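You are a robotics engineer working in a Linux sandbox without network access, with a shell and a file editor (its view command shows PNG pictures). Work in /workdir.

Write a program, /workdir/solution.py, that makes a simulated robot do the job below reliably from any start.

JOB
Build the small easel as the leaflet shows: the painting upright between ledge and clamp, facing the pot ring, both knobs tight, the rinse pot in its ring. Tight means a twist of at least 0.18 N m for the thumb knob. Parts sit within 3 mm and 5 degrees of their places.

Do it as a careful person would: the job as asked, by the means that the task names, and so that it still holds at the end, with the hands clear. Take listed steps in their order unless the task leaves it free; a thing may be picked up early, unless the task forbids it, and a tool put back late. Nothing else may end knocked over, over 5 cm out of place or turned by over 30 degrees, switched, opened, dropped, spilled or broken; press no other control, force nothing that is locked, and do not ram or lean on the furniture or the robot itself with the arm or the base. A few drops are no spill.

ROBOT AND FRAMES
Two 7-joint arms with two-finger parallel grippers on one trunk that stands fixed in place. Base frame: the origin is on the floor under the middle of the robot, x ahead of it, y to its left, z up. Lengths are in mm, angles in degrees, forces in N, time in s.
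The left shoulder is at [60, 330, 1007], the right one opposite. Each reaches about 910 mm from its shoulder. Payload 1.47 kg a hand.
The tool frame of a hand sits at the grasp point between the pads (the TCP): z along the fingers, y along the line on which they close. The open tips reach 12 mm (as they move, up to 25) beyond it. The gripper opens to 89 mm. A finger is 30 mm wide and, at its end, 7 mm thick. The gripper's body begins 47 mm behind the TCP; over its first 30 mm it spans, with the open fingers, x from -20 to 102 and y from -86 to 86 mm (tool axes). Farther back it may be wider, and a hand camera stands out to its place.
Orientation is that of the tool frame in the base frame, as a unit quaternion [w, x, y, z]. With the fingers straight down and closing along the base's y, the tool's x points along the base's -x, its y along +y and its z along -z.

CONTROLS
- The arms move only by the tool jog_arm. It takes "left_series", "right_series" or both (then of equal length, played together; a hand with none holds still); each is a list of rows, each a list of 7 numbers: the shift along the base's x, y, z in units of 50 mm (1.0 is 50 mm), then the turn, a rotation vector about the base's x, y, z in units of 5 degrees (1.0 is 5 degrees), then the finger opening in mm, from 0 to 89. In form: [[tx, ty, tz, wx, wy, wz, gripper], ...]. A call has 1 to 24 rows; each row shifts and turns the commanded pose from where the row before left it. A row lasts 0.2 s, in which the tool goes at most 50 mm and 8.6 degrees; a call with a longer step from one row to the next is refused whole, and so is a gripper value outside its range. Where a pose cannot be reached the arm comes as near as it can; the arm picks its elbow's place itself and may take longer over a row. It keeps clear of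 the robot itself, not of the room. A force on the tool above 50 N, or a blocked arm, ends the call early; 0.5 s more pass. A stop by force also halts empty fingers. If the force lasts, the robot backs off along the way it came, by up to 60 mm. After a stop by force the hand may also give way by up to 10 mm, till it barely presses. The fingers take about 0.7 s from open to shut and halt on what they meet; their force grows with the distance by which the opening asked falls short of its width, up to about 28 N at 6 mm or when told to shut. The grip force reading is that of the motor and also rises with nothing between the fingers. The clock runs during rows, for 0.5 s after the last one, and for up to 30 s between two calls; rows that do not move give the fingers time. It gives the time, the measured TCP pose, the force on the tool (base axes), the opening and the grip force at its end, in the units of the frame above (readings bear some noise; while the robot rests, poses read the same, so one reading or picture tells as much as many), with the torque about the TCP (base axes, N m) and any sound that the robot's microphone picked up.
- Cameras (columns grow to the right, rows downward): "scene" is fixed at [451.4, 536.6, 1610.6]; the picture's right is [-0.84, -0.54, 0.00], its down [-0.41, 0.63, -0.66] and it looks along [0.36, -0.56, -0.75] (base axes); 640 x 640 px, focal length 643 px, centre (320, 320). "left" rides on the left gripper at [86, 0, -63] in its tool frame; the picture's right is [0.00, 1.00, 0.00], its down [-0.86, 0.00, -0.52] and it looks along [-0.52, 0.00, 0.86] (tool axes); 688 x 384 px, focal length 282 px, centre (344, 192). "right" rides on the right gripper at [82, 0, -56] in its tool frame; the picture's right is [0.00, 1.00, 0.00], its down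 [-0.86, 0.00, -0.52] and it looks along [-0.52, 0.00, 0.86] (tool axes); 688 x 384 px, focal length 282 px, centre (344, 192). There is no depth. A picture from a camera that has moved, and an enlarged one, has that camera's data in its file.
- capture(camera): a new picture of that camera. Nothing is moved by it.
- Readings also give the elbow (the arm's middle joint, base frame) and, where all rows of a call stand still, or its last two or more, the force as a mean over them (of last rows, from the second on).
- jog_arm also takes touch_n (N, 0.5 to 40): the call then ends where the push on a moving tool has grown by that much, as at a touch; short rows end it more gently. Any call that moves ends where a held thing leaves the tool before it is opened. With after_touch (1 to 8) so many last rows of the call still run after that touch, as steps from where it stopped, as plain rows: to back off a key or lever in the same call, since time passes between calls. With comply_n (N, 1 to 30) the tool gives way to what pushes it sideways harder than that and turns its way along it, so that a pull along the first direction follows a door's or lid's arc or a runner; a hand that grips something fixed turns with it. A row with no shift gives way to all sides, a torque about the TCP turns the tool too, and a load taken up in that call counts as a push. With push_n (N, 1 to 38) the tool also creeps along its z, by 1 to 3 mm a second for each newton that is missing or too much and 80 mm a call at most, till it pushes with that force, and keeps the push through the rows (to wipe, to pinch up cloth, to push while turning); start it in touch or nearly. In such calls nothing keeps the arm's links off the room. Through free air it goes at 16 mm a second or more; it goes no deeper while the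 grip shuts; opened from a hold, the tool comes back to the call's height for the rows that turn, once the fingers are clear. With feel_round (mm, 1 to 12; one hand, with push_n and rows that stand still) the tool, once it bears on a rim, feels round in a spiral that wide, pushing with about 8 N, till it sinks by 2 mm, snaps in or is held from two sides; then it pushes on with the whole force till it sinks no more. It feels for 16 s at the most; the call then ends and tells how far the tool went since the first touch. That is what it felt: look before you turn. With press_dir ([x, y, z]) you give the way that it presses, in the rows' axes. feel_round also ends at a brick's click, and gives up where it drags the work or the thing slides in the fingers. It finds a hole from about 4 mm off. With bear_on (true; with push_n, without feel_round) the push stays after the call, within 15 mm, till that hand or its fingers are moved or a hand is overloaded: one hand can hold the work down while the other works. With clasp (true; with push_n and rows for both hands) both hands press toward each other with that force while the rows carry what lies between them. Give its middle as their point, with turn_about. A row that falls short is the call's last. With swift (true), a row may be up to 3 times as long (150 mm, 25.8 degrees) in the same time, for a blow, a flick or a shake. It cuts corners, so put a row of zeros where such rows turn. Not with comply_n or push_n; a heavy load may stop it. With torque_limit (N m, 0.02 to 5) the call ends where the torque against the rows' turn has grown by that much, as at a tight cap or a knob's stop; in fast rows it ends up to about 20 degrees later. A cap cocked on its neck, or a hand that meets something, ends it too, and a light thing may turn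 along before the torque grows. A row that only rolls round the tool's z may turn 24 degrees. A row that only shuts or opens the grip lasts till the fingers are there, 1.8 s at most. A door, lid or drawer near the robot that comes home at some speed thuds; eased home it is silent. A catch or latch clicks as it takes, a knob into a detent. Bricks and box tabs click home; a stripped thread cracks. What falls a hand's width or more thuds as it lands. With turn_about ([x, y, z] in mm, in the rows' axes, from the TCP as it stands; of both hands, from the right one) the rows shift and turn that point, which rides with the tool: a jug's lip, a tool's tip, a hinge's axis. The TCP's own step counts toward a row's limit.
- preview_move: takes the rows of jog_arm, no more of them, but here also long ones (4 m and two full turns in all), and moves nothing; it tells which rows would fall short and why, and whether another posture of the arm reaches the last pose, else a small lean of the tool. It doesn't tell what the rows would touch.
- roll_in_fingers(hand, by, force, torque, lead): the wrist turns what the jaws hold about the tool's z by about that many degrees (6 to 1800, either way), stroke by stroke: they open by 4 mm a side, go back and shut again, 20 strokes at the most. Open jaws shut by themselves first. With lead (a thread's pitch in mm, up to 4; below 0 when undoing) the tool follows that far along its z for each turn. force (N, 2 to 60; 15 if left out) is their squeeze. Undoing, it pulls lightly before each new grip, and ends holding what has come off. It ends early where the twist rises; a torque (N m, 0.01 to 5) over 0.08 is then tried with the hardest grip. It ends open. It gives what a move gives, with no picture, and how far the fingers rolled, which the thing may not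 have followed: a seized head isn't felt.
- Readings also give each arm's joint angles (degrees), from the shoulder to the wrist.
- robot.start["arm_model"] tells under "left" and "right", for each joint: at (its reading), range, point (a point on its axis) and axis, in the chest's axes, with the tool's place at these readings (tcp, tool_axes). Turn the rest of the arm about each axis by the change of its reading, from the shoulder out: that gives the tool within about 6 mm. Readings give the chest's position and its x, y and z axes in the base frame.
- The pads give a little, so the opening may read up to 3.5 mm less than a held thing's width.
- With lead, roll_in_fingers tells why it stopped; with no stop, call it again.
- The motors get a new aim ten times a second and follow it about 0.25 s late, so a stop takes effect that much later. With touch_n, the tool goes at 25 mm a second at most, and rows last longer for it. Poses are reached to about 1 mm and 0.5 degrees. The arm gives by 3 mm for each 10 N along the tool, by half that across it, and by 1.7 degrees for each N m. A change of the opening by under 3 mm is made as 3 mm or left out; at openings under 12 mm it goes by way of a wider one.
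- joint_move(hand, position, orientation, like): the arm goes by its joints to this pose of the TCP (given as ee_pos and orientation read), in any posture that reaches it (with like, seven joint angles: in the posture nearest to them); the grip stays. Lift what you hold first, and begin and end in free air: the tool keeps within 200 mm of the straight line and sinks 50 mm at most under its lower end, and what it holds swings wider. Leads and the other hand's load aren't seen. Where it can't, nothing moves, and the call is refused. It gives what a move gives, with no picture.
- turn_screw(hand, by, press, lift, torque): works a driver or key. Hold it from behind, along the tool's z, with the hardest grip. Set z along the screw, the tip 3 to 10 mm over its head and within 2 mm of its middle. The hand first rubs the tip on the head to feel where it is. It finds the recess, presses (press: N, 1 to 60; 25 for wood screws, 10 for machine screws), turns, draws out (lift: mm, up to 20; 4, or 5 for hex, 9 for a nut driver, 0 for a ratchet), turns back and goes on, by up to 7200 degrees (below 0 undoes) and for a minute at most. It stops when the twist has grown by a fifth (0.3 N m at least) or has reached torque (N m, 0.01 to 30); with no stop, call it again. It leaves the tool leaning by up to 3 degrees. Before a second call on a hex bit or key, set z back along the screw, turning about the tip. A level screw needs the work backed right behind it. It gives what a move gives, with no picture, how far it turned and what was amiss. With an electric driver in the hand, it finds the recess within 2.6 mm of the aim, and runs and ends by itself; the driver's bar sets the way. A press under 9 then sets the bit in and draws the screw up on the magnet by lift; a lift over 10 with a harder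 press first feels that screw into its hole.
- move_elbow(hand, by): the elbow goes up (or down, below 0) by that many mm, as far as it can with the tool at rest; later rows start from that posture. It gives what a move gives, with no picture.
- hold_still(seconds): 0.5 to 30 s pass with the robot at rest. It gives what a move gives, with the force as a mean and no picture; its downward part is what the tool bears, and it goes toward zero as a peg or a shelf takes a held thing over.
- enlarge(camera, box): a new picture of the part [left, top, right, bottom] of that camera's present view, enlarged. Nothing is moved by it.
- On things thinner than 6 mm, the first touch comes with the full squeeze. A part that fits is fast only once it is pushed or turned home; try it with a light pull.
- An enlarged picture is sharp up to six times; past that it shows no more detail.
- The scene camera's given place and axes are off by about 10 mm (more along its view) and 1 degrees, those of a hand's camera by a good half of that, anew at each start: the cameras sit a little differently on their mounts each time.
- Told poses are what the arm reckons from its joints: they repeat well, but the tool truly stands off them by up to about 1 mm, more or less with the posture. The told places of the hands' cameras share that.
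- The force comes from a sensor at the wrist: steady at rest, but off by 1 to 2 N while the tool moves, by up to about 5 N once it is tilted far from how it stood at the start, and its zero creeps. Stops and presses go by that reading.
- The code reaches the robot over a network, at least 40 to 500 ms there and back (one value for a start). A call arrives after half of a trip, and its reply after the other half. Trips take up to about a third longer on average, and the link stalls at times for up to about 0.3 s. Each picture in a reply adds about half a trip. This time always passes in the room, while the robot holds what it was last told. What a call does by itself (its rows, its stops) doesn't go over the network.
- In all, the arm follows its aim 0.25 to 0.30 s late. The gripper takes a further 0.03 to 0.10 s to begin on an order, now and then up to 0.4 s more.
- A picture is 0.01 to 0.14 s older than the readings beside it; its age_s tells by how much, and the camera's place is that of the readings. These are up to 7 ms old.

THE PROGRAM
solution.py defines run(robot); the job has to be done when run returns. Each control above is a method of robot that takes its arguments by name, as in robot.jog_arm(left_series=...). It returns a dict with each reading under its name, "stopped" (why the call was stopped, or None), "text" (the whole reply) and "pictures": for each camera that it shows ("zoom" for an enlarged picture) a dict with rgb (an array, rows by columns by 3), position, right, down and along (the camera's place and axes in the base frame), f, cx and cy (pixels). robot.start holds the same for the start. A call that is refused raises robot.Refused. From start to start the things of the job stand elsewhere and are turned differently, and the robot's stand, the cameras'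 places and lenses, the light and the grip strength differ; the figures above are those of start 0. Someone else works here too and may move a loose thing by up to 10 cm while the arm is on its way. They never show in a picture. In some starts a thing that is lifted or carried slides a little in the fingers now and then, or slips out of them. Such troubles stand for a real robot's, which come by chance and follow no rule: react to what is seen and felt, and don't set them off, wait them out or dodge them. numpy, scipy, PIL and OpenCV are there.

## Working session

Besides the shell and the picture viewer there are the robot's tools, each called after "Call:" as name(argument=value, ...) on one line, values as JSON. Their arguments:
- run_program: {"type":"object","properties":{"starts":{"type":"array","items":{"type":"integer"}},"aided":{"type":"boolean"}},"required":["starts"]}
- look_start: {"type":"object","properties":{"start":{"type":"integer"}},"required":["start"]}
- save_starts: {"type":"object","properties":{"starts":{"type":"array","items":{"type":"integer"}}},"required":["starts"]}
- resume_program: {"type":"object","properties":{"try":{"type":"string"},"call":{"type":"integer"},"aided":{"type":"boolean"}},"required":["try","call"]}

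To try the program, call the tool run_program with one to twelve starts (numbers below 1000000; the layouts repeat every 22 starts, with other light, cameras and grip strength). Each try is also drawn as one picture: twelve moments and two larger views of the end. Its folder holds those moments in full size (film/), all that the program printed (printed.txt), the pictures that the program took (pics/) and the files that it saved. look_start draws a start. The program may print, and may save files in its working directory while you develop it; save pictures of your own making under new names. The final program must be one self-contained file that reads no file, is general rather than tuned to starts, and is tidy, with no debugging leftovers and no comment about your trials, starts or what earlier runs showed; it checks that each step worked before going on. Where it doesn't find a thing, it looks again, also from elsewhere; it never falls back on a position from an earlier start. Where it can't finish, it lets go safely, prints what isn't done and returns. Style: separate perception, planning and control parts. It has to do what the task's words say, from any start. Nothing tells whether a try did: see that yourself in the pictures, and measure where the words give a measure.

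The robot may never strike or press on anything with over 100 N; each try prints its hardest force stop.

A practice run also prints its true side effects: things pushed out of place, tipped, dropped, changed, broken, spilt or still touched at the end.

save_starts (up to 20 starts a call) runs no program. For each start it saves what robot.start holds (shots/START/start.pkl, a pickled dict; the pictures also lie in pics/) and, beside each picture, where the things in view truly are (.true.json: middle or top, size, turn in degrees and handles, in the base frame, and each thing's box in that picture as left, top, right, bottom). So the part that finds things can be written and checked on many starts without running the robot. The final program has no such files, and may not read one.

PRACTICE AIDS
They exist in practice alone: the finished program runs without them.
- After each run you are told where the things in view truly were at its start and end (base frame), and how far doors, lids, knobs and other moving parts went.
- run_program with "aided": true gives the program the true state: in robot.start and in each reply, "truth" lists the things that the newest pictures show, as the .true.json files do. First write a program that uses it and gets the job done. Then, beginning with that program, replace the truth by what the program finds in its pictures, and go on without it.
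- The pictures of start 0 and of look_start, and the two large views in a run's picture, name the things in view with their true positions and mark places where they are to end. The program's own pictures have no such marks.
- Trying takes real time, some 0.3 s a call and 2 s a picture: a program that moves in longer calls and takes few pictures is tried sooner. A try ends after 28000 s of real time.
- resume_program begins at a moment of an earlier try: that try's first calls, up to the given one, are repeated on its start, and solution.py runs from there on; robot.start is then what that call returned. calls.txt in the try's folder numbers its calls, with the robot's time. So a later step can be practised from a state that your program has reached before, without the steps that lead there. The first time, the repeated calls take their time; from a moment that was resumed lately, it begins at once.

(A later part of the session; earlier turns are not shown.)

```bash
cd /workdir/dev; cat src/00_head.py src/10_parts.py src/20_robot.py src/25_world.py
```

```text
"""Builds the small easel: masts, spacers, ledge, painting, clamp, head rail, knobs, rinse pot.

Sections: geometry and part models, robot model, perception, planning, control, the job.
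Lengths are in mm, angles in degrees, and a pose is a 4 x 4 matrix in the robot's base frame.
"""
import itertools
from collections import namedtuple

import cv2
import numpy as np
from scipy.sparse.csgraph import dijkstra
from scipy.spatial.transform import Rotation


class Trouble(Exception):
    """A step did not go as planned; it may be tried again."""


# ======================================================================================
# Geometry
# ======================================================================================
X, Y, Z = np.eye(3)
inv, norm = np.linalg.inv, np.linalg.norm


def unit(v):
    v = np.asarray(v, float)
    return v / np.maximum(norm(v, axis=-1, keepdims=True), 1e-12)


def pose(p=(0, 0, 0), R=np.eye(3)):
    T = np.eye(4)
    T[:3, :3], T[:3, 3] = R, p
    return T


def shift(x=0., y=0., z=0.):
    return pose((x, y, z))


def twist(v):
    """Pose from a shift and a rotation vector."""
    return pose(v[:3], Rotation.from_rotvec(np.radians(v[3:6])).as_matrix())


def turn(axis, angle):
    return twist(np.r_[0, 0, 0, unit(axis) * angle])


def apply(T, points):
    return np.asarray(points, float) @ T[:3, :3].T + T[:3, 3]


def frame(p, y, z):
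    """Pose at p with the given z axis and its y axis as near to y as can be."""
    z = unit(z)
    x = unit(np.cross(y, z))
    return pose(p, np.array([x, np.cross(z, x), z]).T)


def step_between(A, B):
    """Shift and rotation vector, in base axes, that lead from pose A to pose B."""
    spin = Rotation.from_matrix(B[:3, :3] @ A[:3, :3].T).as_rotvec()
    return np.r_[B[:3, 3] - A[:3, 3], np.degrees(spin)]


def apart(A, B):
    """Distance and angle between two poses."""
    d = step_between(A, B)
    return norm(d[:3]), norm(d[3:])


def blend(A, B, t):
    d = step_between(A, B) * t
    return pose(A[:3, 3] + d[:3], twist(d)[:3, :3] @ A[:3, :3])


def heading(angle):
    return np.array([np.cos(np.radians(angle)), np.sin(np.radians(angle)), 0.])


def yaw_of(v):
    return np.degrees(np.arctan2(v[1], v[0]))


def box(lo, hi, T=np.eye(4)):
    """A box as its middle pose and half sizes."""
    lo, hi = np.asarray(lo, float), np.asarray(hi, float)
    return T @ pose((lo + hi) / 2), np.abs(hi - lo) / 2


def box_distances(points, boxes):
    """Signed distances of points (..., 3) from each of the boxes: (..., boxes)."""
    R = np.concatenate([T[:3, :3] for T, _ in boxes], axis=1)
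    offset = np.concatenate([T[:3, 3] @ T[:3, :3] for T, _ in boxes])
    d = np.abs(points @ R - offset) - np.concatenate([half for _, half in boxes])
    a, b, c = d[..., 0::3], d[..., 1::3], d[..., 2::3]
    outside = np.sqrt(np.maximum(a, 0) ** 2 + np.maximum(b, 0) ** 2 + np.maximum(c, 0) ** 2)
    return outside + np.minimum(np.maximum(np.maximum(a, b), c), 0)


def hidden(points, eye, boxes, balls=()):
    """Which of the points (n, 3) have a box or a ball between themselves and the eye."""
    rays = eye - points
    covered = np.zeros(len(points), bool)
    if len(boxes):
        R = np.concatenate([T[:3, :3] for T, _ in boxes], axis=1)
        start = points @ R - np.concatenate([T[:3, 3] @ T[:3, :3] for T, _ in boxes])
        half, pace = np.concatenate([half for _, half in boxes]) - .4, rays @ R + 1e-9
        ends = np.array([(-half - start) / pace, (half - start) / pace])
        ends = ends.reshape(2, len(points), len(boxes), 3)
        enters, leaves = ends.min(0).max(-1), ends.max(0).min(-1)
        covered |= (np.maximum(enters, 0) < np.minimum(leaves, 1)).any(1)
    if len(balls):
        to_ball, away = balls[:, :3] - eye, -unit(rays)
        along = away @ to_ball.T
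        covered |= (((to_ball ** 2).sum(1) - along ** 2 < balls[:, 3] ** 2) & (along > 0)
                    & (along < norm(rays, axis=1)[:, None])).any(1)
    return covered


def fill_with_balls(boxes, largest=14.):
    """Balls (x, y, z, radius) that roughly fill the boxes."""
    balls = []
    for T, half in boxes:
        r = np.clip(half.min(), 4., largest)
        spans = [np.linspace(-max(h - r, 0), max(h - r, 0), int(np.ceil(max(h - r, 0) / r)) + 1)
                 for h in half]
        centres = apply(T, list(itertools.product(*spans)))
        balls.append(np.c_[centres, np.full(len(centres), r)])
    return np.concatenate(balls)


def carried(T, balls):
    """Balls moved by one pose or by a stack of poses."""
    centres = balls[:, :3] @ np.swapaxes(T[..., :3, :3], -1, -2) + T[..., None, :3, 3]
    return np.concatenate([centres, np.broadcast_to(balls[:, 3:], centres.shape[:-1] + (1,))], -1)


def moved(T, v):
    """Poses (..., 4, 4) shifted by vectors (..., 3) in base axes."""
    T = T + np.zeros(np.shape(v)[:-1] + (4, 4))
    T[..., :3, 3] += v
    return T


def clearance(balls, boxes):
    """The least gap between balls (..., n, 4) and the boxes."""
    centres = balls[..., :3].reshape(-1, 3)
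    lo, hi = centres.min(0, initial=1e4), centres.max(0, initial=-1e4)
    near = [(T, half) for T, half in boxes
            if norm(np.clip(T[:3, 3], lo, hi) - T[:3, 3]) < norm(half) + 150] or boxes[:1]
    return (box_distances(balls[..., :3], near).min(-1) - balls[..., 3]).min(-1)


def gap_between(balls, others):
    """The least gap between balls (..., n, 4) and other balls (m, 4)."""
    a, b = balls[..., :3], others[:, :3]
    square = (a * a).sum(-1)[..., None] - 2 * a @ b.T + (b * b).sum(-1)
    return (np.sqrt(np.maximum(square, 0)) - balls[..., 3:] - others[:, 3]).min((-1, -2))


# ======================================================================================
# Part models
# ======================================================================================
TABLE_Z = 740.
MAST_X = 55.            # the masts stand this far to either side of the easel's middle
MAST_WOOD, MAST_TIP = 239., 261.                # from a mast's foot to its shoulder and stud's tip
HEIGHTS = dict(spacer=34., ledge=60., painting=74., clamp=198., rail=239., knob=253.)   # likewise
MAST_FRAME = shift(0, 23, 54) @ turn(X, -10)    # top of the socket block; z along the masts
MAST_PLAY = .9          # a mast sags back by this angle in its socket
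RING = shift(70, -56, 16)                       # floor of the pot ring
RING_GRIPS = [(axis, 57, [apply(RING, (0, 0, 8))]) for axis in (X, Y)]
PLATE, STAND_FOOT = 16., 8.                     # heights above the table
LEAFLET_LEAN = 30.
# Lit faces against the table's colour: mean and spread of log brightness, red/green, blue/green.
PAINTS = dict(table=((-.03, 0, 0), (.22, .07, .11)), light=((.25, -.03, .04), (.13, .06, .09)),
              dark=((-.75, .27, -.2), (.33, .1, .17)), black=((-1.2, .06, .12), (.5, .11, .12)),
              green=((-.6, -.9, .17), (.3, .28, .12)), white=((.3, -.17, .25), (.33, .08, .12)),
              red=((-1.2, 1.5, -.3), (.7, .6, .5)), linen=((-.4, -.08, .15), (.5, .1, .14)),
              brass=((0, -.05, -.4), (.5, .12, .7)))
UPRIGHT_PAINTS = ("red", "linen")       # the painting's front and back; they are seen in the shade


class Shape:
    """A rigid part in its own frame: boxes that bound it, and samples of its edges and faces.

    An edge sample is a row of: point, tangent, the normals of the two faces that meet there, and
    for the outline of a drum its signed radius. A face sample is: point, normal, paint.
    """

    def __init__(self):
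        self.boxes = []         # bound the part
        self.solids = []        # lie within it, and so hide its own edges
        self.edges = np.zeros((0, 13))
        self.skin = np.zeros((0, 7))
        self.grips = []         # closing axis, width, points that the pads may be set on
        self.same = [np.eye(4)]     # turns that leave the part as it is

    @property
    def round(self):
        return len(self.same) > 8

    def add_edge(self, a, b, n1, n2, spacing=6., radius=0.):
        a, b = np.asarray(a, float), np.asarray(b, float)
        n = int(np.clip(norm(b - a) / spacing, 2, 24))
        points = a + np.outer((np.arange(n) + 1) / (n + 1), b - a)
        rest = np.tile(np.r_[unit(b - a), unit(n1), unit(n2), radius], (n, 1))
        self.edges = np.vstack([self.edges, np.c_[points, rest]])

    def add_skin(self, points, normal, paint):
        rows = [np.r_[point, normal, list(PAINTS).index(paint)] for point in points]
        self.skin = np.vstack([self.skin, rows])

    def add_box(self, lo, hi, paint, T=np.eye(4), spacing=6., skip=lambda middle: False):
        self.boxes.append(box(lo, hi, T))
        self.solids.append(self.boxes[-1])
        ends = np.array([lo, hi], float)
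        for k, i, j in ((0, 1, 2), (1, 2, 0), (2, 0, 1)):
            for si, sj in itertools.product((0, 1), repeat=2):
                a = ends.copy()
                a[:, i], a[:, j] = ends[si, i], ends[sj, j]
                if not skip(a.mean(0)):
                    self.add_edge(*apply(T, a), T[:3, i] * (2 * si - 1), T[:3, j] * (2 * sj - 1),
                                  spacing)
        counts = np.round((ends[1] - ends[0]) / (5 * spacing)).astype(int)
        for k, side in itertools.product(range(3), (0, 1)):
            spans = [np.linspace(a, b, 2 * n + 1)[1::2] for a, b, n in zip(*ends, counts)]
            spans[k] = [ends[side, k]]
            if paint and all(len(span) for span in spans):
                self.add_skin(apply(T, list(itertools.product(*spans))), T[:3, k] * (2 * side - 1),
                              paint)

    def add_rectangle(self, middle, width, depth, up=1, T=np.eye(4), spacing=3.5):
        """The rim of a hole, or a label, in a face that looks up or down."""
        corners = apply(T, np.add(middle, np.array(
            [[-1, -1, 0], [1, -1, 0], [1, 1, 0], [-1, 1, 0]]) * [width / 2, depth / 2, 0]))
        for k in range(4):
            self.add_edge(corners[k - 1], corners[k], T[:3, 2] * up, T[:3, 2] * up, spacing)

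    def add_circle(self, middle, radius, up=1, outer=False, n=24):
        for angle in np.arange(n) * 360 / n:
            d = heading(angle)
            row = np.r_[middle + radius * d, np.cross(Z, d), Z * up, d if outer else Z * up, 0]
            self.edges = np.vstack([self.edges, row])

    def add_drum(self, radius, bottom, top, paint, rims=(-1, 1), spacing=3.):
        self.boxes.append(box((-radius, -radius, bottom), (radius, radius, top)))
        self.solids.append(box(*np.array([[-1, -1, 0], [1, 1, 0]]) * radius * .7
                               + [Z * bottom, Z * top]))
        for side in (-1, 1):
            self.add_edge(Z * bottom, Z * top, 0 * Z, 0 * Z, spacing, side * radius)
            if side in rims:
                self.add_circle(Z * (top if side > 0 else bottom), radius, side, True,
                                int(np.clip(2 * radius, 8, 32)))
        for d in [heading(angle) for angle in range(0, 360, 45)] if paint else []:
            self.add_skin([radius * d + Z * (bottom + top) / 2], d, paint)

    def finish(self, *turns):
        """Completes the shape; the turns are the ways it lies on a table, the usual one first."""
        corners = np.concatenate([apply(T, half * list(itertools.product((-1, 1), repeat=3)))
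                                  for T, half in self.boxes])
        self.middle = (corners.min(0) + corners.max(0)) / 2
        self.radius = norm(corners - self.middle, axis=1).max()
        self.rests = []
        for T in (turns or (np.eye(4),)):
            middle = apply(T, self.middle)
            self.rests.append(shift(-middle[0], -middle[1], -apply(T, corners)[:, 2].min()) @ T)
        self.balls = fill_with_balls(self.boxes)
        return self

    def rest_like(self, T):
        """The number of the way of lying that is nearest to the pose T."""
        return int(np.argmax([max((T @ S)[2, :3] @ rest[2, :3] for S in self.same)
                              for rest in self.rests]))


def flat(T):
    """The pose on the table that is nearest to T."""
    return shift(*T[:2, 3], TABLE_Z) @ turn(Z, yaw_of(T[:, 0]))


def spins(n):
    return [turn(Z, 360 * k / n) for k in range(n)]


def base_shape():
    s = Shape()
    s.add_box((-119.6, -92.1, 0), (119.6, 92.1, 15), None, spacing=10, skip=lambda m: m[2] < 10)
    s.add_box((-85, -20, -33), (85, 20, 0), "light", MAST_FRAME, skip=lambda m: m[2] < -30)
    for side in (-1, 1):
        s.add_rectangle((side * MAST_X, 0, 0), 16.5, 16.5, T=MAST_FRAME)
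    s.add_rectangle((-50, -56, 16.3), 90.5, 30.5, spacing=6)
    for radius in (25.6, 29):
        s.add_circle(apply(RING, (0, 0, 12)), radius)
    s.boxes.append(box((-29, -29, 0), (29, 29, 12), RING))
    s.add_skin([(x, y, 16) for x in (-107, -55, 15, 108) for y in (-82, -22, 80)], Z, "dark")
    s.add_skin([(x, -47, 16) for x in (-80, -60, -40, -20)], Z, "white")
    s.grips = [(MAST_FRAME[:3, 1], 40, [apply(MAST_FRAME, (x, 0, -12)) for x in (0, -25, 25)])]
    return s.finish()


def stud_shape(s):
    s.add_drum(2.9, MAST_WOOD, MAST_TIP, None, rims=(1,), spacing=1.5)
    return s


def mast_shape():
    s = Shape()
    s.add_box((-8, -8, 6), (8, 8, MAST_WOOD - 6), "light", spacing=5,
              skip=lambda m: abs(m[2] - MAST_WOOD / 2) > 9)
    for T in spins(4):
        side, beside = T[:3, 0], T[:3, 1]
        for z, up in ((0, -1), (MAST_WOOD, 1)):
            end, slope = 6 * side + z * Z, side + Z * up / 3
            s.add_edge(end - 6 * beside, end + 6 * beside, Z * up, slope, spacing=2)
            s.add_edge(end + 6 * beside, end + 2 * side + 8 * beside - 6 * up * Z,
                       slope, beside + Z * up / 3)
    s.solids.append(box((-6, -6, 0), (6, 6, MAST_WOOD)))
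    s.boxes = [box((-8, -8, 0), (8, 8, MAST_WOOD))]
    stud_shape(s)
    s.grips = [(axis, 16, [Z * z for z in (130, 110, 90, 150)]) for axis in (X, Y)]
    s.same = spins(4)
    return s.finish(turn(Y, 90))


def spacer_shape():
    s = Shape()
    s.add_box((-13.9, -13.9, 0), (13.9, 13.9, 26), "black", spacing=3)
    s.add_rectangle((0, 0, 26), 17.6, 17.6)
    s.add_rectangle((0, 0, 0), 17.6, 17.6, -1)
    s.grips = [(axis, 28, [Z * 13]) for axis in (X, Y)]
    s.same = spins(4) + [T @ shift(z=26) @ turn(X, 180) for T in spins(4)]
    return s.finish(np.eye(4), turn(X, 90))


def ledge_shape():
    s = Shape()
    s.add_box((-110, -34, 0), (110, 18, 14), "light", skip=lambda m: m[1] < -33 and m[2] > 13)
    s.add_box((-110, -34, 14), (110, -29.5, 21), None, skip=lambda m: m[2] < 15)
    for side, (z, up) in itertools.product((-1, 1), ((0, -1), (14, 1))):
        s.add_rectangle((side * MAST_X, 0, z), 18, 18, up, spacing=2.5)
    s.grips = [(Y, 52, [np.array([x, -8, 7]) for x in (0, -40, 40, -80, 80, -92, 92)])]
    return s.finish(np.eye(4), turn(X, 180), turn(X, 90), turn(X, -90))


def clamp_shape():
    s = Shape()
    s.add_box((-80, -32.7, 0), (80, 17.8, 20), "green", skip=lambda m: m[2] < 1 and abs(m[0]) > 70)
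    for side in (-1, 1):
        s.add_rectangle((side * MAST_X, 0, 20), 18, 18, spacing=2.5)
< truncated lines 352-355 >
    s.solids = [box((-80, -32.7, 6), (80, 17.8, 20)), box((-80, -32.7, 0), (80, -28.7, 6)),
                box((-80, 13.8, 0), (80, 17.8, 6))]
    s.grips = [(Y, 51, [np.array([x, -7.5, 12]) for x in (0, -20, 20)])]
    return s.finish(np.eye(4), turn(X, 180), turn(X, 90), turn(X, -90))


def rail_shape():
    s = Shape()
    s.add_box((-80, -13, 0), (80, 13, 14), "dark", spacing=5)
    for side, (z, up) in itertools.product((-1, 1), ((0, -1), (14, 1))):
        s.add_circle(np.array([side * MAST_X, 0, z]), 5, up, n=10)
    points = [np.array([x, 0, 7]) for x in (0, -20, 20)]
    s.grips = [(Y, 26, points), (Z, 14, points)]
    s.same = spins(2) + [T @ shift(z=14) @ turn(X, 180) for T in spins(2)]
    return s.finish(np.eye(4), turn(X, 90))


def painting_shape(thickness=17.):
    s, half = Shape(), thickness / 2
    s.add_box((-90, -half, 0), (90, half, 130), None)
    s.add_skin([(x, 0, 130) for x in range(-80, 81, 20)], Z, "white")
    for side in (-1, 1):
        s.add_skin([(side * 90, 0, z) for z in (30, 70, 110)], X * side, "white")
    for side, paint in ((-1, "red"), (1, "linen")):
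        s.add_skin([(x, side * half, z) for x in range(-45, 46, 18) for z in (114, 124)], Y * side, paint)
    s.grips = [(Y, 17, [np.array([x, 0, 118]) for x in (0, -25, 25, -50, 50, -72, 72)])]
    return s.finish(np.eye(4), turn(X, -90), turn(X, 90))


def stand_shape():
    s = Shape()
    s.add_box((-60, -35, 0), (60, 35, 8), "dark")
    for side in (-1, 1):
        s.add_box((-60, min(side * 9.5, side * 21), 8), (60, max(side * 9.5, side * 21), 40), "dark",
                  skip=lambda m: m[2] < 9)
    s.same = spins(2)
    return s.finish()


def knob_shape():
    s = Shape()
    s.add_drum(14.4, 5, 18, "black")
    s.add_drum(9, 0, 5, None, rims=(-1,))
    s.add_circle(0 * Z, 3, -1, n=6)
    round_about = np.array([heading(angle) for angle in range(0, 360, 45)])
    s.add_skin(np.vstack([10 * round_about, 5 * round_about[::2]]) + Z * 18, Z, "black")
    s.add_skin(12 * round_about + Z * 5, -Z, "black")
    s.add_skin(6 * round_about[::2], -Z, "brass")
    s.grips = [(heading(a), 29, [Z * 12]) for a in np.arange(0, 180, 22.5)]
    s.same = spins(16)
    return s.finish(np.eye(4), turn(X, 180), turn(X, 90))


def pot_shape():
    s = Shape()
    s.add_drum(23.5, 2, 50, "white", spacing=5)
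    s.boxes = [box((-23.5, -23.5, 0), (23.5, 23.5, 50))]
    s.add_circle(Z * 50, 20.5)
    round_about = np.array([heading(angle) for angle in range(0, 360, 30)])
    s.add_skin(np.vstack([22 * round_about, 15 * round_about[::2]]) + Z * 50, Z, "white")
    s.add_skin(15 * round_about, -Z, "white")
    s.grips = [(heading(a), 47, [Z * 36]) for a in np.arange(0, 180, 22.5)]
    s.same = spins(16)
    return s.finish(np.eye(4), turn(X, 180), turn(X, 90))


def leaflet_shape():
    s = Shape()
    board = turn(X, -LEAFLET_LEAN)
    s.add_box((-210, 0, 0), (210, 2, 302), None, board, spacing=15, skip=lambda m: m[1] > .5)
    s.add_skin(apply(board, [(x, 0, z) for x in range(-180, 181, 45) for z in (30, 130, 230, 280)]),
               -board[:3, 1], "white")
    s.boxes.append(box((-210, 0, 70), (210, 40, 302), board))
    return s.finish()


SHAPES = dict(base=base_shape(), mast=mast_shape(), spacer=spacer_shape(), ledge=ledge_shape(),
              painting=painting_shape(), stand=stand_shape(), clamp=clamp_shape(),
              rail=rail_shape(), knob=knob_shape(), pot=pot_shape(), leaflet=leaflet_shape())
SQUEEZED_PAINTING = painting_shape(11.)     # the canvas gives in the grip
STUD = stud_shape(Shape())
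END_FOR_END = shift(z=MAST_WOOD) @ turn(X, 180)     # turns a mast round
KIT = (["clamp", "ledge", "painting"], ["mast", "mast", "rail", "pot"],
       ["spacer", "spacer", "knob", "knob"])    # from the easiest to find to the hardest


class Thing:
    """One part and where it is believed to be."""

    def __init__(self, kind, T):
        self.kind, self.shape, self.T = kind, SHAPES[kind], T
        self.place = None       # the number of its seat, once it is mounted

    @property
    def mounted(self):
        return self.place is not None

    @property
    def middle(self):
        return apply(self.T, self.shape.middle)

    def boxes(self, T=None):
        T = self.T if T is None else T
        return [(T @ B, half) for B, half in self.shape.boxes]


# ======================================================================================
# Robot model: kinematics and the room that an arm takes up
# ======================================================================================
HANDS = ("left", "right")
OTHER = dict(left="right", right="left")
JOINT_LOW = np.array([-175, -116, -175, -3, -175, -95, -175.])
JOINT_HIGH = np.array([175, 118, 175, 181, 175, 178, 175.])
EASY_LOW = np.array([-100, -42, -90, 40, -150, -70, -150.])      # postures that are preferred
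EASY_HIGH = np.array([100, 85, 90, 145, 150, 105, 150.])
LINKS = np.array([[0, 0, 0], [0, 0, 293], [52.5, 0, 0], [-77.5, 0, 342.5], [0, 0, 0],
                  [-76, 0, 97], [0, 0, 149.8]])
LINK_BALLS = np.array([     # joint, place in its frame, radius; the links bow to one side
    [1, 0, 0, 0, 70], [1, 0, 30, 100, 70], [1, 0, 0, 215, 68], [3, 0, -15, 0, 66], [3, 0, 75, 0, 54],
    [3, -25, 85, 55, 42], [3, -55, 65, 115, 42], [3, -77, -5, 105, 52], [3, -77, 10, 160, 52],
    [4, 0, 0, -135, 52], [4, 0, 50, -90, 38], [4, 0, 70, -45, 34], [4, 0, 50, 0, 50],
    [5, 0, -22, 0, 54], [5, -60, 0, 0, 52]])
TOOL_AXES = np.diag([-1., -1, 1])
FULL_GAP = 89.


def about(axis, radians):
    """Rotation matrices about the y (1) or z (2) axis."""
    i, j = (axis + 1) % 3, (axis + 2) % 3
    R = np.zeros(np.shape(radians) + (3, 3))
    R[..., i, i] = R[..., j, j] = np.cos(radians)
    R[..., j, i] = np.sin(radians)
    R[..., i, j] = -R[..., j, i]
    R[..., axis, axis] = 1
    return R


def finger_tip(gap):
    """How far the finger tips reach beyond the TCP at this opening."""
    return np.sqrt(55. ** 2 - (gap / 2 - 9) ** 2) - 30


def finger_boxes(gap):
    tip, y = finger_tip(gap), gap / 2
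    return [box((-x, side * y0, z0), (x, side * y1, z1)) for side in (-1, 1)
            for x, y0, y1, z0, z1 in ((16, y, y + 7, tip - 42, tip),
                                      (10, y + 7, y + 14, tip - 42, tip - 9),
                                      (16, y + 2, y + 24, -55, tip - 40),
                                      (8, y + 20, max(y + 44, 60), -85, tip - 50))]


class Arm:
    """One arm with its hand and camera: its model and its last known state."""

    def __init__(self, name, model, chest, lens):
        self.name = name
        self.shoulder = np.add(chest, model["point"][0])
        self.sense = np.sign(model["axis"][0][2])    # the arms are mirror images
        self.told_lens = lens       # camera pose in the tool frame, as told
        self.lens_error = np.eye(4)
        self.q = self.T = self.force = None
        self.gap = FULL_GAP
        self.held = self.in_hand = self.held_gap = None     # a thing, its pose in the tool frame

    @property
    def lens(self):
        return self.told_lens @ self.lens_error

    def lost_hold(self):
        """Whether the fingers have shut past the width of what they held."""
        return self.held is not None and self.gap < self.held_gap - 4

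    def forward(self, q):
        """Tool poses, and the joints' points and frames, for joint angles (..., 7)."""
        q = np.radians(q)
        R, p = np.eye(3), np.broadcast_to(self.shoulder, q.shape[:-1] + (3,))
        points, frames = [], []
        for j in range(7):
            R = R @ (about(1, q[..., j]) if j % 2 else about(2, self.sense * q[..., j]))
            points.append(p)
            frames.append(R)
            p = p + R @ LINKS[j]
        T = np.zeros(q.shape[:-1] + (4, 4))
        T[..., :3, :3], T[..., :3, 3], T[..., 3, 3] = R @ TOOL_AXES, p, 1
        return T, np.stack(points, -2), np.stack(frames, -3)

    def inverse(self, T):
        """Postures that reach the tool pose T, one set for each angle of the last joint."""
        q7 = np.radians(np.arange(-170, 171, 2.5))
        R6 = T[:3, :3] @ TOOL_AXES @ about(2, -self.sense * q7)
        reach = T[:3, 3] - R6 @ (LINKS[5] + LINKS[6]) - self.shoulder
        upper, fore = LINKS[1] + LINKS[2], LINKS[3]
        bend = ((reach ** 2).sum(1) - upper @ upper - fore @ fore) / (2 * norm(upper) * norm(fore))
        ok = np.abs(bend) < 1
        q7, R6, reach = q7[ok], R6[ok], reach[ok]
        q4 = np.arccos(bend[ok]) + np.arctan2(upper[0], upper[2]) - np.arctan2(fore[0], fore[2])
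        in6 = np.einsum("nij,ni->nj", R6, reach)
        lean = (about(1, -q4) @ upper + fore)[:, 2] / np.hypot(in6[:, 0], in6[:, 2])
        found = []
        for wrist, shoulder in itertools.product((1, -1), repeat=2):
            q6 = np.arctan2(-in6[:, 0], in6[:, 2]) + wrist * np.arccos(np.clip(lean, -1, 1))
            R5 = R6 @ about(1, -q6)
            in5 = np.einsum("nij,ni->nj", R5, reach)
            q5 = np.arctan2(in5[:, 1], -in5[:, 0])
            R3 = R5 @ about(2, -q5) @ about(1, -q4)
            q1 = np.arctan2(shoulder * R3[:, 1, 2], shoulder * R3[:, 0, 2])
            q2 = shoulder * np.arccos(np.clip(R3[:, 2, 2], -1, 1))
            q3 = np.arctan2(shoulder * R3[:, 2, 1], -shoulder * R3[:, 2, 0])
            s = self.sense
            q = np.degrees(np.stack([s * q1, q2, s * q3, q4, s * q5, q6, q7], 1))
            q[:, 5] = (q[:, 5] + 180) % 360 - 180
            found.append(q[(np.abs(lean) <= 1) & ((q > JOINT_LOW) & (q < JOINT_HIGH)).all(1)])
        return np.concatenate(found)

    def follow(self, q, goal, rounds=4):
        """Moves postures (n, 7) by the least change to a nearby pose; also tells which arrive."""
        for k in range(rounds + 1):
            T, points, frames = self.forward(q)
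            D = goal[:3, :3] @ T[:, :3, :3].transpose(0, 2, 1)
            spin = (D - D.transpose(0, 2, 1))[:, (2, 0, 1), (1, 2, 0)] / 2
            error = np.c_[(goal[:3, 3] - T[:, :3, 3]) / 300, spin]
            if k == rounds:
                return q, norm(error, axis=1) < .004
            axes = np.stack([frames[:, j, :, 1] if j % 2 else self.sense * frames[:, j, :, 2]
                             for j in range(7)], 1)
            J = np.concatenate([np.cross(axes, T[:, None, :3, 3] - points) / 300, axes], 2)
            gain = np.linalg.solve(J.transpose(0, 2, 1) @ J + 1e-3 * np.eye(6), error[..., None])
            q = q + np.degrees(J @ gain)[..., 0]

    def hand_balls(self, gap):
        """Balls (x, y, z, radius) that cover the hand, in the tool frame."""
        tip, y = finger_tip(gap), gap / 2
        balls = []
        for s in (-1, 1):
            balls += [(x, s * (y + 3.5), tip - z, 3.5)
                      for x in (-12.5, -4, 4, 12.5) for z in (3.5, 12, 22, 34)]
            balls += [(x, s * (y + 8), tip - z, 6) for x in (-5, 5) for z in (15, 26)]
            balls += [(0, s * (y + 14), tip - 46, 16), (0, s * (y + 28), tip - 62, 14),
                      (0, s * max(y + 30, 46), -68, 13), (0, s * 26, -70, 25),
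                      (0, s * 20, -98, 31), (0, s * 12, -130, 39), (0, s * 12, -168, 42)]
            balls += [(13 * s, v, -57, 10) for v in (-40, -20, 0, 20, 40)]
            balls += [(-42, 7 * s, z, 14) for z in (-94, -112)]
        camera = apply(self.lens, (0, 0, -20))
        balls += [(*camera, 22), (0, 0, -205, 46), (0, 0, -240, 52)]
        balls += [(*(camera + t * (np.array([35, 0, -125]) - camera)), 9) for t in (.4, .6, .8)]
        return np.array(balls, float)

    def link_balls(self, q):
        """Balls (..., n, 4) that cover the arm from the shoulder to the wrist."""
        _, points, frames = self.forward(q)
        joint, offset = LINK_BALLS[:, 0].astype(int), LINK_BALLS[:, 1:4] * [1, -self.sense, 1]
        centres = points[..., joint, :] + (frames[..., joint, :, :] @ offset[..., None])[..., 0]
        radii = np.broadcast_to(LINK_BALLS[:, 4:], centres.shape[:-1] + (1,))
        return np.concatenate([centres, radii], -1)

    def load_balls(self):
        """The hand and what it holds, in the tool frame."""
        hand = self.hand_balls(self.gap)
        return np.vstack([hand, carried(self.in_hand, self.held.shape.balls)]) if self.held else hand

    def balls(self):
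        """The arm, its hand and what it holds, where they now are."""
        return np.vstack([self.link_balls(self.q), carried(self.T, self.load_balls())])


class World:
    """What the program believes about the arms, the table and the things on it."""

    def __init__(self, arms):
        self.arms = arms
        self.things = []
        self.table_edge = 480.
        self.unseen = [box((470, -700, TABLE_Z), (1500, 600, TABLE_Z + 150)),
                       box((790, -700, TABLE_Z), (1500, 600, TABLE_Z + 300))]
        self.lens_errors = {camera: np.eye(4) for camera in HANDS + ("scene",)}
        self.table_colours = {}

    def all(self, kind):
        return [thing for thing in self.things if thing.kind == kind]

    def one(self, kind):
        return self.all(kind)[0]

    def seated(self, kind, number):
        return next((thing for thing in self.all(kind) if thing.place == number), None)

    def standing(self, without=()):
        """The things that no hand holds."""
        held = [arm.held for arm in self.arms.values()]
        return [thing for thing in self.things if thing not in held and thing not in without]

    def missing(self):
        """The kinds of the kit's parts that are not found, in the kit's groups."""
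        groups = [[kind for k, kind in enumerate(kinds) if kinds[:k + 1].count(kind) > len(self.all(kind))]
                  for kinds in KIT]
        return [kinds for kinds in groups if kinds]

    def boxes(self, without=()):
        """Boxes round all that a hand has to keep off."""
        table = box((self.table_edge - 15, -1000, TABLE_Z - 300), (1500, 1000, TABLE_Z))
        trunk = box((-250, -420, 0), (150, 420, 980))
        bounds = [box((-250, -1000, 0), (1500, -670, 2000)), box((400, 650, 0), (1500, 1000, 1100))]
        things = [b for thing in self.standing(without) for b in thing.boxes()]
        return [table, trunk] + bounds + self.unseen + things

    def solids(self, without=()):
        """Boxes that can hide a thing from a camera."""
        return [(thing.T @ B, half) for thing in self.things if thing not in without
                for B, half in thing.shape.solids]

    def robot_screens(self, camera):
        """Boxes and balls for the parts of the robot that can block a camera's view."""
        boxes, balls = [], []
        for arm in self.arms.values():
            boxes += [(arm.T @ B, half + 1) for B, half in finger_boxes(arm.gap)]
            body = arm.hand_balls(arm.gap)
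            body = body[(body[:, 2] < -50) & ((body[:, 0] < 30) | (arm.name != camera))]
            balls += [carried(arm.T, body), arm.link_balls(arm.q) + [0, 0, 0, 12]]
        return boxes, np.vstack(balls)
```

```bash
cd /workdir/dev; cat src/30_perception.py src/32_search.py
```

```text
# ======================================================================================
# Perception: part models are matched to the edges and colours in the pictures
# ======================================================================================
class Freedom:
    """An unknown small shift and turn, with the size that each of its six parts may have."""

    def __init__(self, *sizes):
        self.sizes, self.x = np.maximum(sizes, 1e-3), np.zeros(6)


class Posed:
    """A pose that rides on freedoms; each acts in the axes of the frame given with it."""

    def __init__(self, T, *links):
        self.first, self.links = T, list(links)

    @property
    def T(self):
        T = self.first
        for freedom, F in self.links:
            T = F @ twist(freedom.x) @ inv(F) @ T
        return T


class Model(Posed):
    """A thing whose pose is being fitted."""

    def __init__(self, thing, *links):
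        super().__init__(thing.T, *links)
        self.thing, self.shape = thing, thing.shape


def on_table(thing, shift_size, turn_size):
    """A model that may slide and turn on the table."""
    return Model(thing, (Freedom(shift_size, shift_size, .3, .2, .2, turn_size), pose(thing.middle)))


def camera_pose(picture):
    u, _, vt = np.linalg.svd(np.array([picture["right"], picture["down"], picture["along"]]).T)
    return pose(picture["position"], u @ vt)


class View(Posed):
    """A picture, its camera's pose, and what of the robot was in the way."""

    def __init__(self, picture, camera, world):
        self.camera, self.told = camera, camera_pose(picture)
        super().__init__(self.told @ world.lens_errors[camera])
        self.rgb = np.asarray(picture["rgb"], np.float32)
        self.size = np.array(self.rgb.shape[1::-1])
        self.f, self.centre = picture["f"], np.array([picture["cx"], picture["cy"]]) - .5
        self.image = cv2.GaussianBlur(np.sqrt(self.rgb + 8), (0, 0), .8)
        self.boxes, self.balls = world.robot_screens(camera)
        self.table_colour = world.table_colours.get(camera)
        self.depth = max(self.told[2, 3] - TABLE_Z, 200)    # of what is looked at
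        self.maps = {}

    def project(self, points):
        """Pixels of points in the base frame, and their depths."""
        T = self.T
        local = (points - T[:3, 3]) @ T[:3, :3]
        depth = np.maximum(local[..., 2], 1.)
        return local[..., :2] / depth[..., None] * self.f + self.centre, depth

    def shows(self, points, border=3):
        pixels, depth = self.project(points)
        return (depth > 20) & ((pixels > border) & (pixels < self.size - 1 - border)).all(-1)

    def read(self, maps, layer, pixels):
        u, v = np.moveaxis(np.clip(pixels + .5, 0, self.size - 1).astype(int), -1, 0)
        return maps[layer, v, u]

    def measure_table(self):
        """The table's colour in this picture, or None if it shows too little of it."""
        points = np.mgrid[500:900:8, -550:450:8, TABLE_Z:TABLE_Z + 1].reshape(3, -1).T
        points = points[self.shows(points)]
        points = points[~hidden(points, self.T[:3, 3], self.boxes, self.balls)]
        if len(points) < 900:
            return None
        colours = self.read(self.rgb[None], 0, self.project(points)[0])
        level = colours.sum(1)
        return np.median(colours[level > np.percentile(level, 25)], 0)

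    def tints(self):
        ratio = np.log((cv2.GaussianBlur(self.rgb, (0, 0), 1.2) / self.table_colour) + .06) - .06
        return ratio @ np.array([[1 / 3, 1, 0], [1 / 3, -1, -1], [1 / 3, 0, 1]], np.float32)

    def paint_maps(self):
        """For each paint, how well each pixel goes with it."""
        if "paint" not in self.maps:
            tints = self.tints()
            misfit = np.array([(((tints - mean) / spread) ** 2).sum(-1)
                               for mean, spread in PAINTS.values()], np.float32)
            likely = (1 + misfit / 6) ** -3
            likely /= likely[:-2].max(0) + .01      # linen and brass rule no other paint out
            self.maps["paint"] = np.minimum(likely, 1).astype(np.float16)
        return self.maps["paint"]

    def edge_maps(self, slack):
        """For eight directions, how strong (0 to 255) an edge lies within `slack` of each pixel."""
        if "edges" not in self.maps:
            gx, gy = (cv2.Sobel(self.image, cv2.CV_32F, k, 1 - k, scale=1 / 8) for k in (1, 0))
            xx, xy, yy = (gx * gx).sum(-1), (gx * gy).sum(-1), (gy * gy).sum(-1)
            strength = np.clip((np.sqrt(xx + yy) - .06) / .25, 0, 1)
            across = np.arctan2(2 * xy, xx - yy)
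            self.maps["edges"] = [(255 * strength * np.maximum(0, -np.cos(across - k * np.pi / 4)) ** 2)
                                  .astype(np.uint8) for k in range(8)]
        slack = min((1, 2, 3, 5, 8, 13), key=lambda size: abs(size - slack))
        if slack not in self.maps:
            disc = cv2.getStructuringElement(cv2.MORPH_ELLIPSE, (slack // 2 * 2 + 1,) * 2)
            self.maps[slack] = np.array([cv2.GaussianBlur(cv2.dilate(m, disc), (0, 0), slack / 2)
                                         for m in self.maps["edges"]])
        return self.maps[slack]

    def is_free(self, pixels):
        """Which pixels lie in the picture and are not taken up by the robot."""
        if "free" not in self.maps:
            v, u = np.mgrid[2:self.size[1]:4, 2:self.size[0]:4]
            rays = np.c_[(np.c_[u.ravel(), v.ravel()] - self.centre) / self.f, np.ones(u.size)]
            T = self.T
            far = T[:3, 3] + unit(rays) @ T[:3, :3].T * self.depth
            free = ~hidden(far, T[:3, 3], self.boxes, self.balls).reshape(u.shape)
            free = cv2.erode(free.astype(np.uint8), np.ones((3, 3), np.uint8))
            free = cv2.resize(free, tuple(self.size), interpolation=cv2.INTER_NEAREST) > 0
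            self.maps["free"] = np.pad(free[2:-2, 2:-2], 2)[None]
        return self.read(self.maps["free"], 0, pixels)


def outline(edges, T, eye):
    """Edge samples for poses (..., 4, 4): their points and tangents, and which face the eye."""
    R = np.swapaxes(T[..., :3, :3], -1, -2)
    to_eye = unit(((eye - T[..., None, :3, 3]) @ T[..., :3, :3]) - edges[:, :3])
    facing = np.maximum((edges[:, 6:9] * to_eye).sum(-1), (edges[:, 9:12] * to_eye).sum(-1)) > .12
    points = edges[:, :3] + edges[:, 12:] * unit(to_eye[..., (1, 0, 2)] * [-1, 1, 0])
    return points @ R + T[..., None, :3, 3], edges[:, 3:6] @ R, facing | (edges[:, 12] != 0)


def solids_of(shape, T):
    return [(T @ B, half) for B, half in shape.solids]


def in_sight(view, shape, T, screens):
    """Which edge samples of a shape at the pose T the view shows."""
    eye = view.T[:3, 3]
    points, _, seen = outline(shape.edges, T, eye)
    seen &= view.shows(points)
    seen[seen] = ~hidden(points[seen], eye, view.boxes + screens + solids_of(shape, T), view.balls)
    return seen


def find_edges(view, points, tangents, reach):
    """Looks across each sample for an edge within `reach` mm.

    Gives the direction looked in, how many pixels off the edge lies, and how clear it is.
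    """
    pixels, depth = view.project(points)
    along = unit(view.project(points + tangents)[0] - pixels)
    across = along[:, ::-1] * [-1, 1]
    span = np.clip(reach * view.f / depth, 2, 40)[:, None]
    steps = np.arange(-int(span.max()) - 2, int(span.max()) + 2.1, .5)
    profile = 0
    for k in (-2, 0, 2):
        at = pixels[:, None] + across[:, None] * steps[:, None] + k * along[:, None]
        profile += cv2.remap(view.image, at.astype(np.float32), None, cv2.INTER_LINEAR,
                             borderMode=cv2.BORDER_REPLICATE) / 3
    slope, steps = norm(profile[:, 2:] - profile[:, :-2], axis=2), steps[1:-1]
    inner = slope[:, 1:-1]
    peaks = (inner >= slope[:, :-2]) & (inner > slope[:, 2:]) & (np.abs(steps[1:-1]) <= span)
    merit = peaks * np.minimum(inner, 1.2) * np.exp(-.85 * (steps[1:-1] / span) ** 2)
    k, row = merit.argmax(1) + 1, np.arange(len(points))
    a, b, c = slope[row, k - 1], slope[row, k], slope[row, k + 1]
    off = steps[k] + np.clip(.25 * (a - c) / np.minimum(a - 2 * b + c, -1e-6), -.5, .5)
    return across, off, np.clip((b - .12) / .3, 0, 1) * (merit.max(1) > 0)


def fit(views, models, screens=(), reaches=(4, 2.5, 1.5, 1, .8)):
    """Adjusts the freedoms of views and models till the models' edges lie on the pictures' edges.

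    Each model gets `seen`, the number of its samples in sight, and `support`, the share of them
    that have an edge; each freedom gets `doubt`, what is left of its sizes.
    """
    freedoms = list({id(f): f for item in [*views, *models] for f, _ in item.links}.values())
    column = {id(f): slice(6 * k, 6 * k + 6) for k, f in enumerate(freedoms)}
    stiffness = np.concatenate([f.sizes for f in freedoms]) ** -2.
    for reach in reaches:
        poses, rows = [model.T for model in models], []
        for model, T in zip(models, poses):
            others = list(screens) + [b for m, P in zip(models, poses) if m is not model
                                      for b in solids_of(m.shape, P)]
            model.seen = model.support = 0
            for view in views:
                seen, C = in_sight(view, model.shape, T, others), view.T
                if not seen.any():
                    continue
                points, tangents, _ = outline(model.shape.edges[seen], T, C[:3, 3])
                across, off, clear = find_edges(view, points, tangents, reach)
                pixels, depth = view.project(points)
                pull = np.c_[across, -(across * (pixels - view.centre)).sum(1) / view.f] @ C[:3, :3].T
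                scale = depth / view.f      # mm to a pixel
                J = np.zeros((len(points), len(stiffness)))
                for sign, links in ((1, model.links), (-1, view.links)):
                    for freedom, F in links:
                        lever = np.radians(np.cross(points - F[:3, 3], pull))
                        J[:, column[id(freedom)]] += sign * np.c_[pull @ F[:3, :3], lever @ F[:3, :3]]
                noise = np.hypot(.25, .4 * scale)
                rows.append(np.c_[J, off * scale, clear, noise])
                model.seen += len(points)
                model.support += (clear * (np.abs(off * scale) < 2.2 * noise)).sum()
            model.support /= max(model.seen, 1)
        if not rows:
            rows = [np.ones((1, len(stiffness) + 3)) * np.r_[0 * stiffness, 0, 0, 1]]
        rows = np.concatenate(rows)
        J, (off, clear, noise) = rows[:, :-3], rows[:, -3:].T
        x, step = np.concatenate([f.x for f in freedoms]), np.zeros(len(stiffness))
        for _ in range(6):
            width = np.maximum(noise, reach / 4)
            weight = clear / (1 + ((off - J @ step) / width) ** 2) / (6 * noise ** 2)
            information = J.T @ (J * weight[:, None]) + np.diag(stiffness)
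            step = np.linalg.solve(information, J.T @ (weight * off) - stiffness * x)
        doubt = np.sqrt(np.diag(np.linalg.inv(information)))
        for freedom in freedoms:
            freedom.x = freedom.x + step[column[id(freedom)]]
            freedom.doubt = doubt[column[id(freedom)]]


def some(rows, most):
    picks = np.linspace(0, len(rows) - 1, min(most, len(rows))).round().astype(int)
    return rows[picks] if isinstance(rows, np.ndarray) else [rows[k] for k in picks]


def paint_match(views, shape, poses, most=40):
    """For poses (n, 4, 4), how well the colours of the shape's lit faces agree with the pictures."""
    skin = shape.skin
    lit = ((skin[:, 3:6] @ poses[0, 2, :3] > .4)
           | np.isin(skin[:, 6], [list(PAINTS).index(paint) for paint in UPRIGHT_PAINTS]))
    skin, R = some(skin[lit], most), poses[:, :3, :3].transpose(0, 2, 1)
    points, normals = skin[:, :3] @ R + poses[:, None, :3, 3], skin[:, 3:6] @ R
    total, count = np.full(len(poses), .3), np.ones(len(poses))
    for view in views if len(skin) else []:
        pixels = view.project(points)[0]
        seen = view.is_free(pixels) & (((view.T[:3, 3] - points) * normals).sum(-1) > 0)
        total += (view.read(view.paint_maps(), skin[:, 6].astype(int), pixels) * seen).sum(1)
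        count += seen.sum(1)
    return total / count


def edge_match(views, samples, poses, slack):
    """For poses (n, 4, 4), how well each view's edge samples lie on edges, to `slack` mm."""
    total, count = np.zeros(len(poses)), np.zeros(len(poses))
    for view, edges in zip(views, samples):
        if len(edges):
            points, tangents, facing = outline(edges, poses, view.T[:3, 3])
            pixels, depth = view.project(points)
            along = view.project(points + tangents)[0] - pixels
            layer = np.round(np.arctan2(along[..., 1], along[..., 0]) * 8 / np.pi).astype(int) % 8
            seen = facing & view.is_free(pixels)
            maps = view.edge_maps(slack * view.f / np.median(depth[:, 0]))
            total += (view.read(maps, layer, pixels) * seen).sum(1) / 255
            count += seen.sum(1)
    return total / (count + .08 * max(map(len, samples)) + 1)


def jittered(poses, axes, pivot, sizes, n, chance):
    """Each pose and n - 1 others near it, shifted along the axes and turned about its pivot."""
    x = chance.normal(size=(len(poses), n, 6)) * sizes
    x[:, 0] = 0
    x, poses = x.reshape(-1, 6), np.repeat(poses, n, 0)
    spot = poses[:, :3, :3] @ pivot + poses[:, :3, 3] + x[:, :3] @ axes.T
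    spin = Rotation.from_rotvec(np.radians(x[:, 3:]) @ axes.T).as_matrix()
    poses[:, :3, :3] = spin @ poses[:, :3, :3]
    poses[:, :3, 3] = spot - poses[:, :3, :3] @ pivot
    return poses


def best_apart(poses, scores, pivot, most, distance):
    """The numbers of the best poses that are not alike."""
    order = np.argsort(-scores)[:40 * most]
    marks = np.c_[poses[order, :3, :3] @ pivot + poses[order, :3, 3],
                  poses[order, :3, :3].reshape(-1, 9) * 25]
    kept, left = [], np.ones(len(order), bool)
    while left.any() and len(kept) < most:
        k = left.argmax()
        kept.append(order[k])
        left &= norm(marks - marks[k], axis=1) > distance
    return kept


def climb(score, poses, axes, pivot, sizes, slack, tries):
    """Improves each of the poses by ever smaller chance steps; gives them with their scores."""
    chance = np.random.default_rng(1)
    for share in (1, .65, .4, .25, .15):
        near = jittered(poses, axes, pivot, np.multiply(sizes, share), tries, chance)
        scores = score(near, max(slack * share, .8)).reshape(len(poses), tries)
        poses = near[scores.argmax(1) + tries * np.arange(len(poses))]
    return poses, scores.max(1)


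def candidates(views, shape, rest, spots, boxes, most):
    """The likeliest poses, best first, of a shape that rests on a spot and beside the boxes."""
    period = 360 / (sum(S[2, 2] > 0 for S in shape.same) if abs(rest[2, 2]) > .99 else 1)
    step = np.clip(900 / shape.radius, 7.5, 22.5)
    upward = shape.edges[(shape.edges[:, 6:9] + shape.edges[:, 9:12]) @ rest[2, :3] > -1.5]

    def score(poses, slack, n=90):
        edges = edge_match(views, [some(upward, n)] * len(views), poses, slack)
        return edges * (.15 + paint_match(views, shape, poses, n // 3))

    kept, scores = [], []
    for yaw in np.arange(0, period - 1, step):
        poses = moved(turn(Z, yaw) @ rest, spots)
        poses = poses[np.argsort(-paint_match(views, shape, poses, 9))[:max(len(spots) // 5, 300)]]
        room = box_distances(carried(poses, some(shape.balls, 7))[..., :3], boxes).min((1, 2))
        kept.append(poses[room > -2])
        scores.append(score(kept[-1], 7, 44) if len(kept[-1]) else [])
    poses, scores = np.concatenate(kept), np.concatenate(scores)
    if not len(poses):
        return poses
    poses = poses[best_apart(poses, scores, shape.middle, 10 * most, 14)]
    poses, scores = climb(score, poses, np.eye(3), shape.middle, (5, 5, 0, 0, 0, step / 2), 5, 14)
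    return poses[best_apart(poses, scores, shape.middle, most, 12)]


Find = namedtuple("Find", "weight quality share thing")
USUAL_WAY, ANY_WAY = slice(1), slice(None)      # which of a part's ways of lying are tried
FOUND = .45     # the least quality, of 1, of a part that counts as seen


def judge(views, model, screens, trust=.3):
    """Fits a model and tells how well it then agrees with the views, and how much they show of it.

    `trust` is what its edges count for where its colours are wrong, as they are in a shadow.
    """
    fit(views, [model], screens, (3, 2, 1.2))
    paint = paint_match(views, model.shape, model.T[None])[0]
    quality = model.support * min(1, trust + .85 * paint) * model.seen / (model.seen + 8)
    share = model.seen / len(model.shape.edges)
    return Find((quality - .3) * share, quality, share, Thing(model.thing.kind, model.T))


def finds(views, kind, spots, known, rests=USUAL_WAY, most=4):
    """Where a part may rest on the spots, beside the known things; best first."""
    shape, found = SHAPES[kind], []
    boxes = [box((0, 0, 0), (1, 1, 1))] + [b for thing in known for b in thing.boxes()]
    screens = [b for thing in known for b in solids_of(thing.shape, thing.T)]
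    for k, rest in list(enumerate(shape.rests))[rests]:
        level = spots + Z * STAND_FOOT * (kind == "painting" and k == 0)
        for T in candidates(views, shape, rest, level, boxes, most):
            find = judge(views, on_table(Thing(kind, T), 4, 4), screens)
            if not any(overlap(find.thing, other) for other in known):
                found.append(find._replace(weight=find.weight - .04 * bool(k) * find.share))
    return sorted(found, key=lambda find: -find.weight)


def grid(lo, hi, step=9., height=TABLE_Z):
    return np.mgrid[lo[0]:hi[0]:step, lo[1]:hi[1]:step, height:height + 1].reshape(3, -1).T


def overlap(a, b):
    """Whether two things would take up the same room."""
    return min(clearance(carried(a.T, a.shape.balls), b.boxes()),
               clearance(carried(b.T, b.shape.balls), a.boxes())) < -4


def search(views, kinds, spots, known, rests=USUAL_WAY):
    """Finds parts of these kinds (a kind is named once for each) that lie beside the known things."""
    wanted, found = list(kinds), []
    while wanted:
        best = [find for kind in dict.fromkeys(wanted)
                for find in finds(views, kind, spots, known + found, rests)[:1]
                if find.quality > FOUND and find.share > .8]
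        if not best:
            break
        for find in sorted(best, key=lambda find: -find.weight):
            if not any(overlap(find.thing, other) for other in found):
                wanted.remove(find.thing.kind)
                found.append(find.thing)
    return found


def find_table_edge(views):
    """How far ahead the table begins, where that is farthest."""
    x, y = np.mgrid[380:620:3., -400:201:20.]
    points = np.stack([x, y, np.full(x.shape, TABLE_Z)], -1)
    total, count = np.zeros(x.shape), np.full(x.shape, .1)
    for view in views:
        pixels = view.project(points)[0]
        seen = view.is_free(pixels)
        total += view.read(view.paint_maps(), list(PAINTS).index("table"), pixels) * seen
        count += seen
    wood = (total / count).mean(1)
    return x[8 + np.argmax([wood[k:k + 8].mean() - wood[k - 8:k].mean() for k in range(8, len(x) - 8)]), 0]


def wobble(view):
    """Lets a view stand a little off its told pose, as a hand's pose does."""
    size = .1 if view.camera == "scene" else 1
    return Freedom(*[.6 * size] * 3, *[.06 * size] * 3), view.first


def fit_lenses(world, views, models, reaches, offsets=None):
    """Fits the models together with how each camera sits on its mount.

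    `offsets` are first guesses of how far off each view is, as moves in the base frame.
    """
    lenses = {camera: Freedom(10, 10, 20, 1.2, 1.2, 1.2) for camera in world.lens_errors}
    for view, offset in zip(views, offsets or [np.eye(4)] * len(views)):
        view.first = view.told @ world.lens_errors[view.camera]
        view.links = [(lenses[view.camera], view.first), wobble(view)]
        view.links[1][0].x = step_between(np.eye(4), inv(view.first) @ offset @ view.first)
    fit(views, models, reaches=reaches)
    for camera, lens in lenses.items():
        world.lens_errors[camera] = world.lens_errors[camera] @ twist(lens.x)
    for hand, arm in world.arms.items():
        arm.lens_error = world.lens_errors[hand]
    for view in views:
        view.first, view.links = view.T, []
    for model in models:
        model.thing.T = model.T


def find_base(view):
    """The base as one view alone shows it, or None."""
    base = finds([view], "base", grid((540, -330), (900, 160), 12), [], most=2)[0].thing
    model = Model(base, (Freedom(20, 20, 20, 2, 2, 2), pose(base.middle)))
    fit([view], [model], reaches=(8, 6, 4, 3, 2, 1.5, 1))
    return Thing("base", model.T) if model.support > .62 and model.seen > 120 else None


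def calibrate(world, views):
    """Finds the base, and from it how the cameras sit; None if the views do not agree on it."""
    found = [(view, find_base(view)) for view in views]
    found = [(view, base) for view, base in found if base]
    if any(sum(view.camera == hand for view, _ in found) < 2 for hand in HANDS):
        return None
    middles = np.array([base.middle for _, base in found])
    typical = found[norm(middles - np.median(middles, 0), axis=1).argmin()][1].T
    base = Thing("base", flat(typical))
    found = [(view, own) for view, own in found if apart(own.T, base.T)[1] < 8]
    model = on_table(base, 20, 4)
    fit_lenses(world, [view for view, _ in found], [model], (1.5, 1.5, 1, 1),
               [base.T @ inv(own.T) for _, own in found])
    for view in views:
        view.first = view.told @ world.lens_errors[view.camera]
    return base if model.support > .6 else None
```

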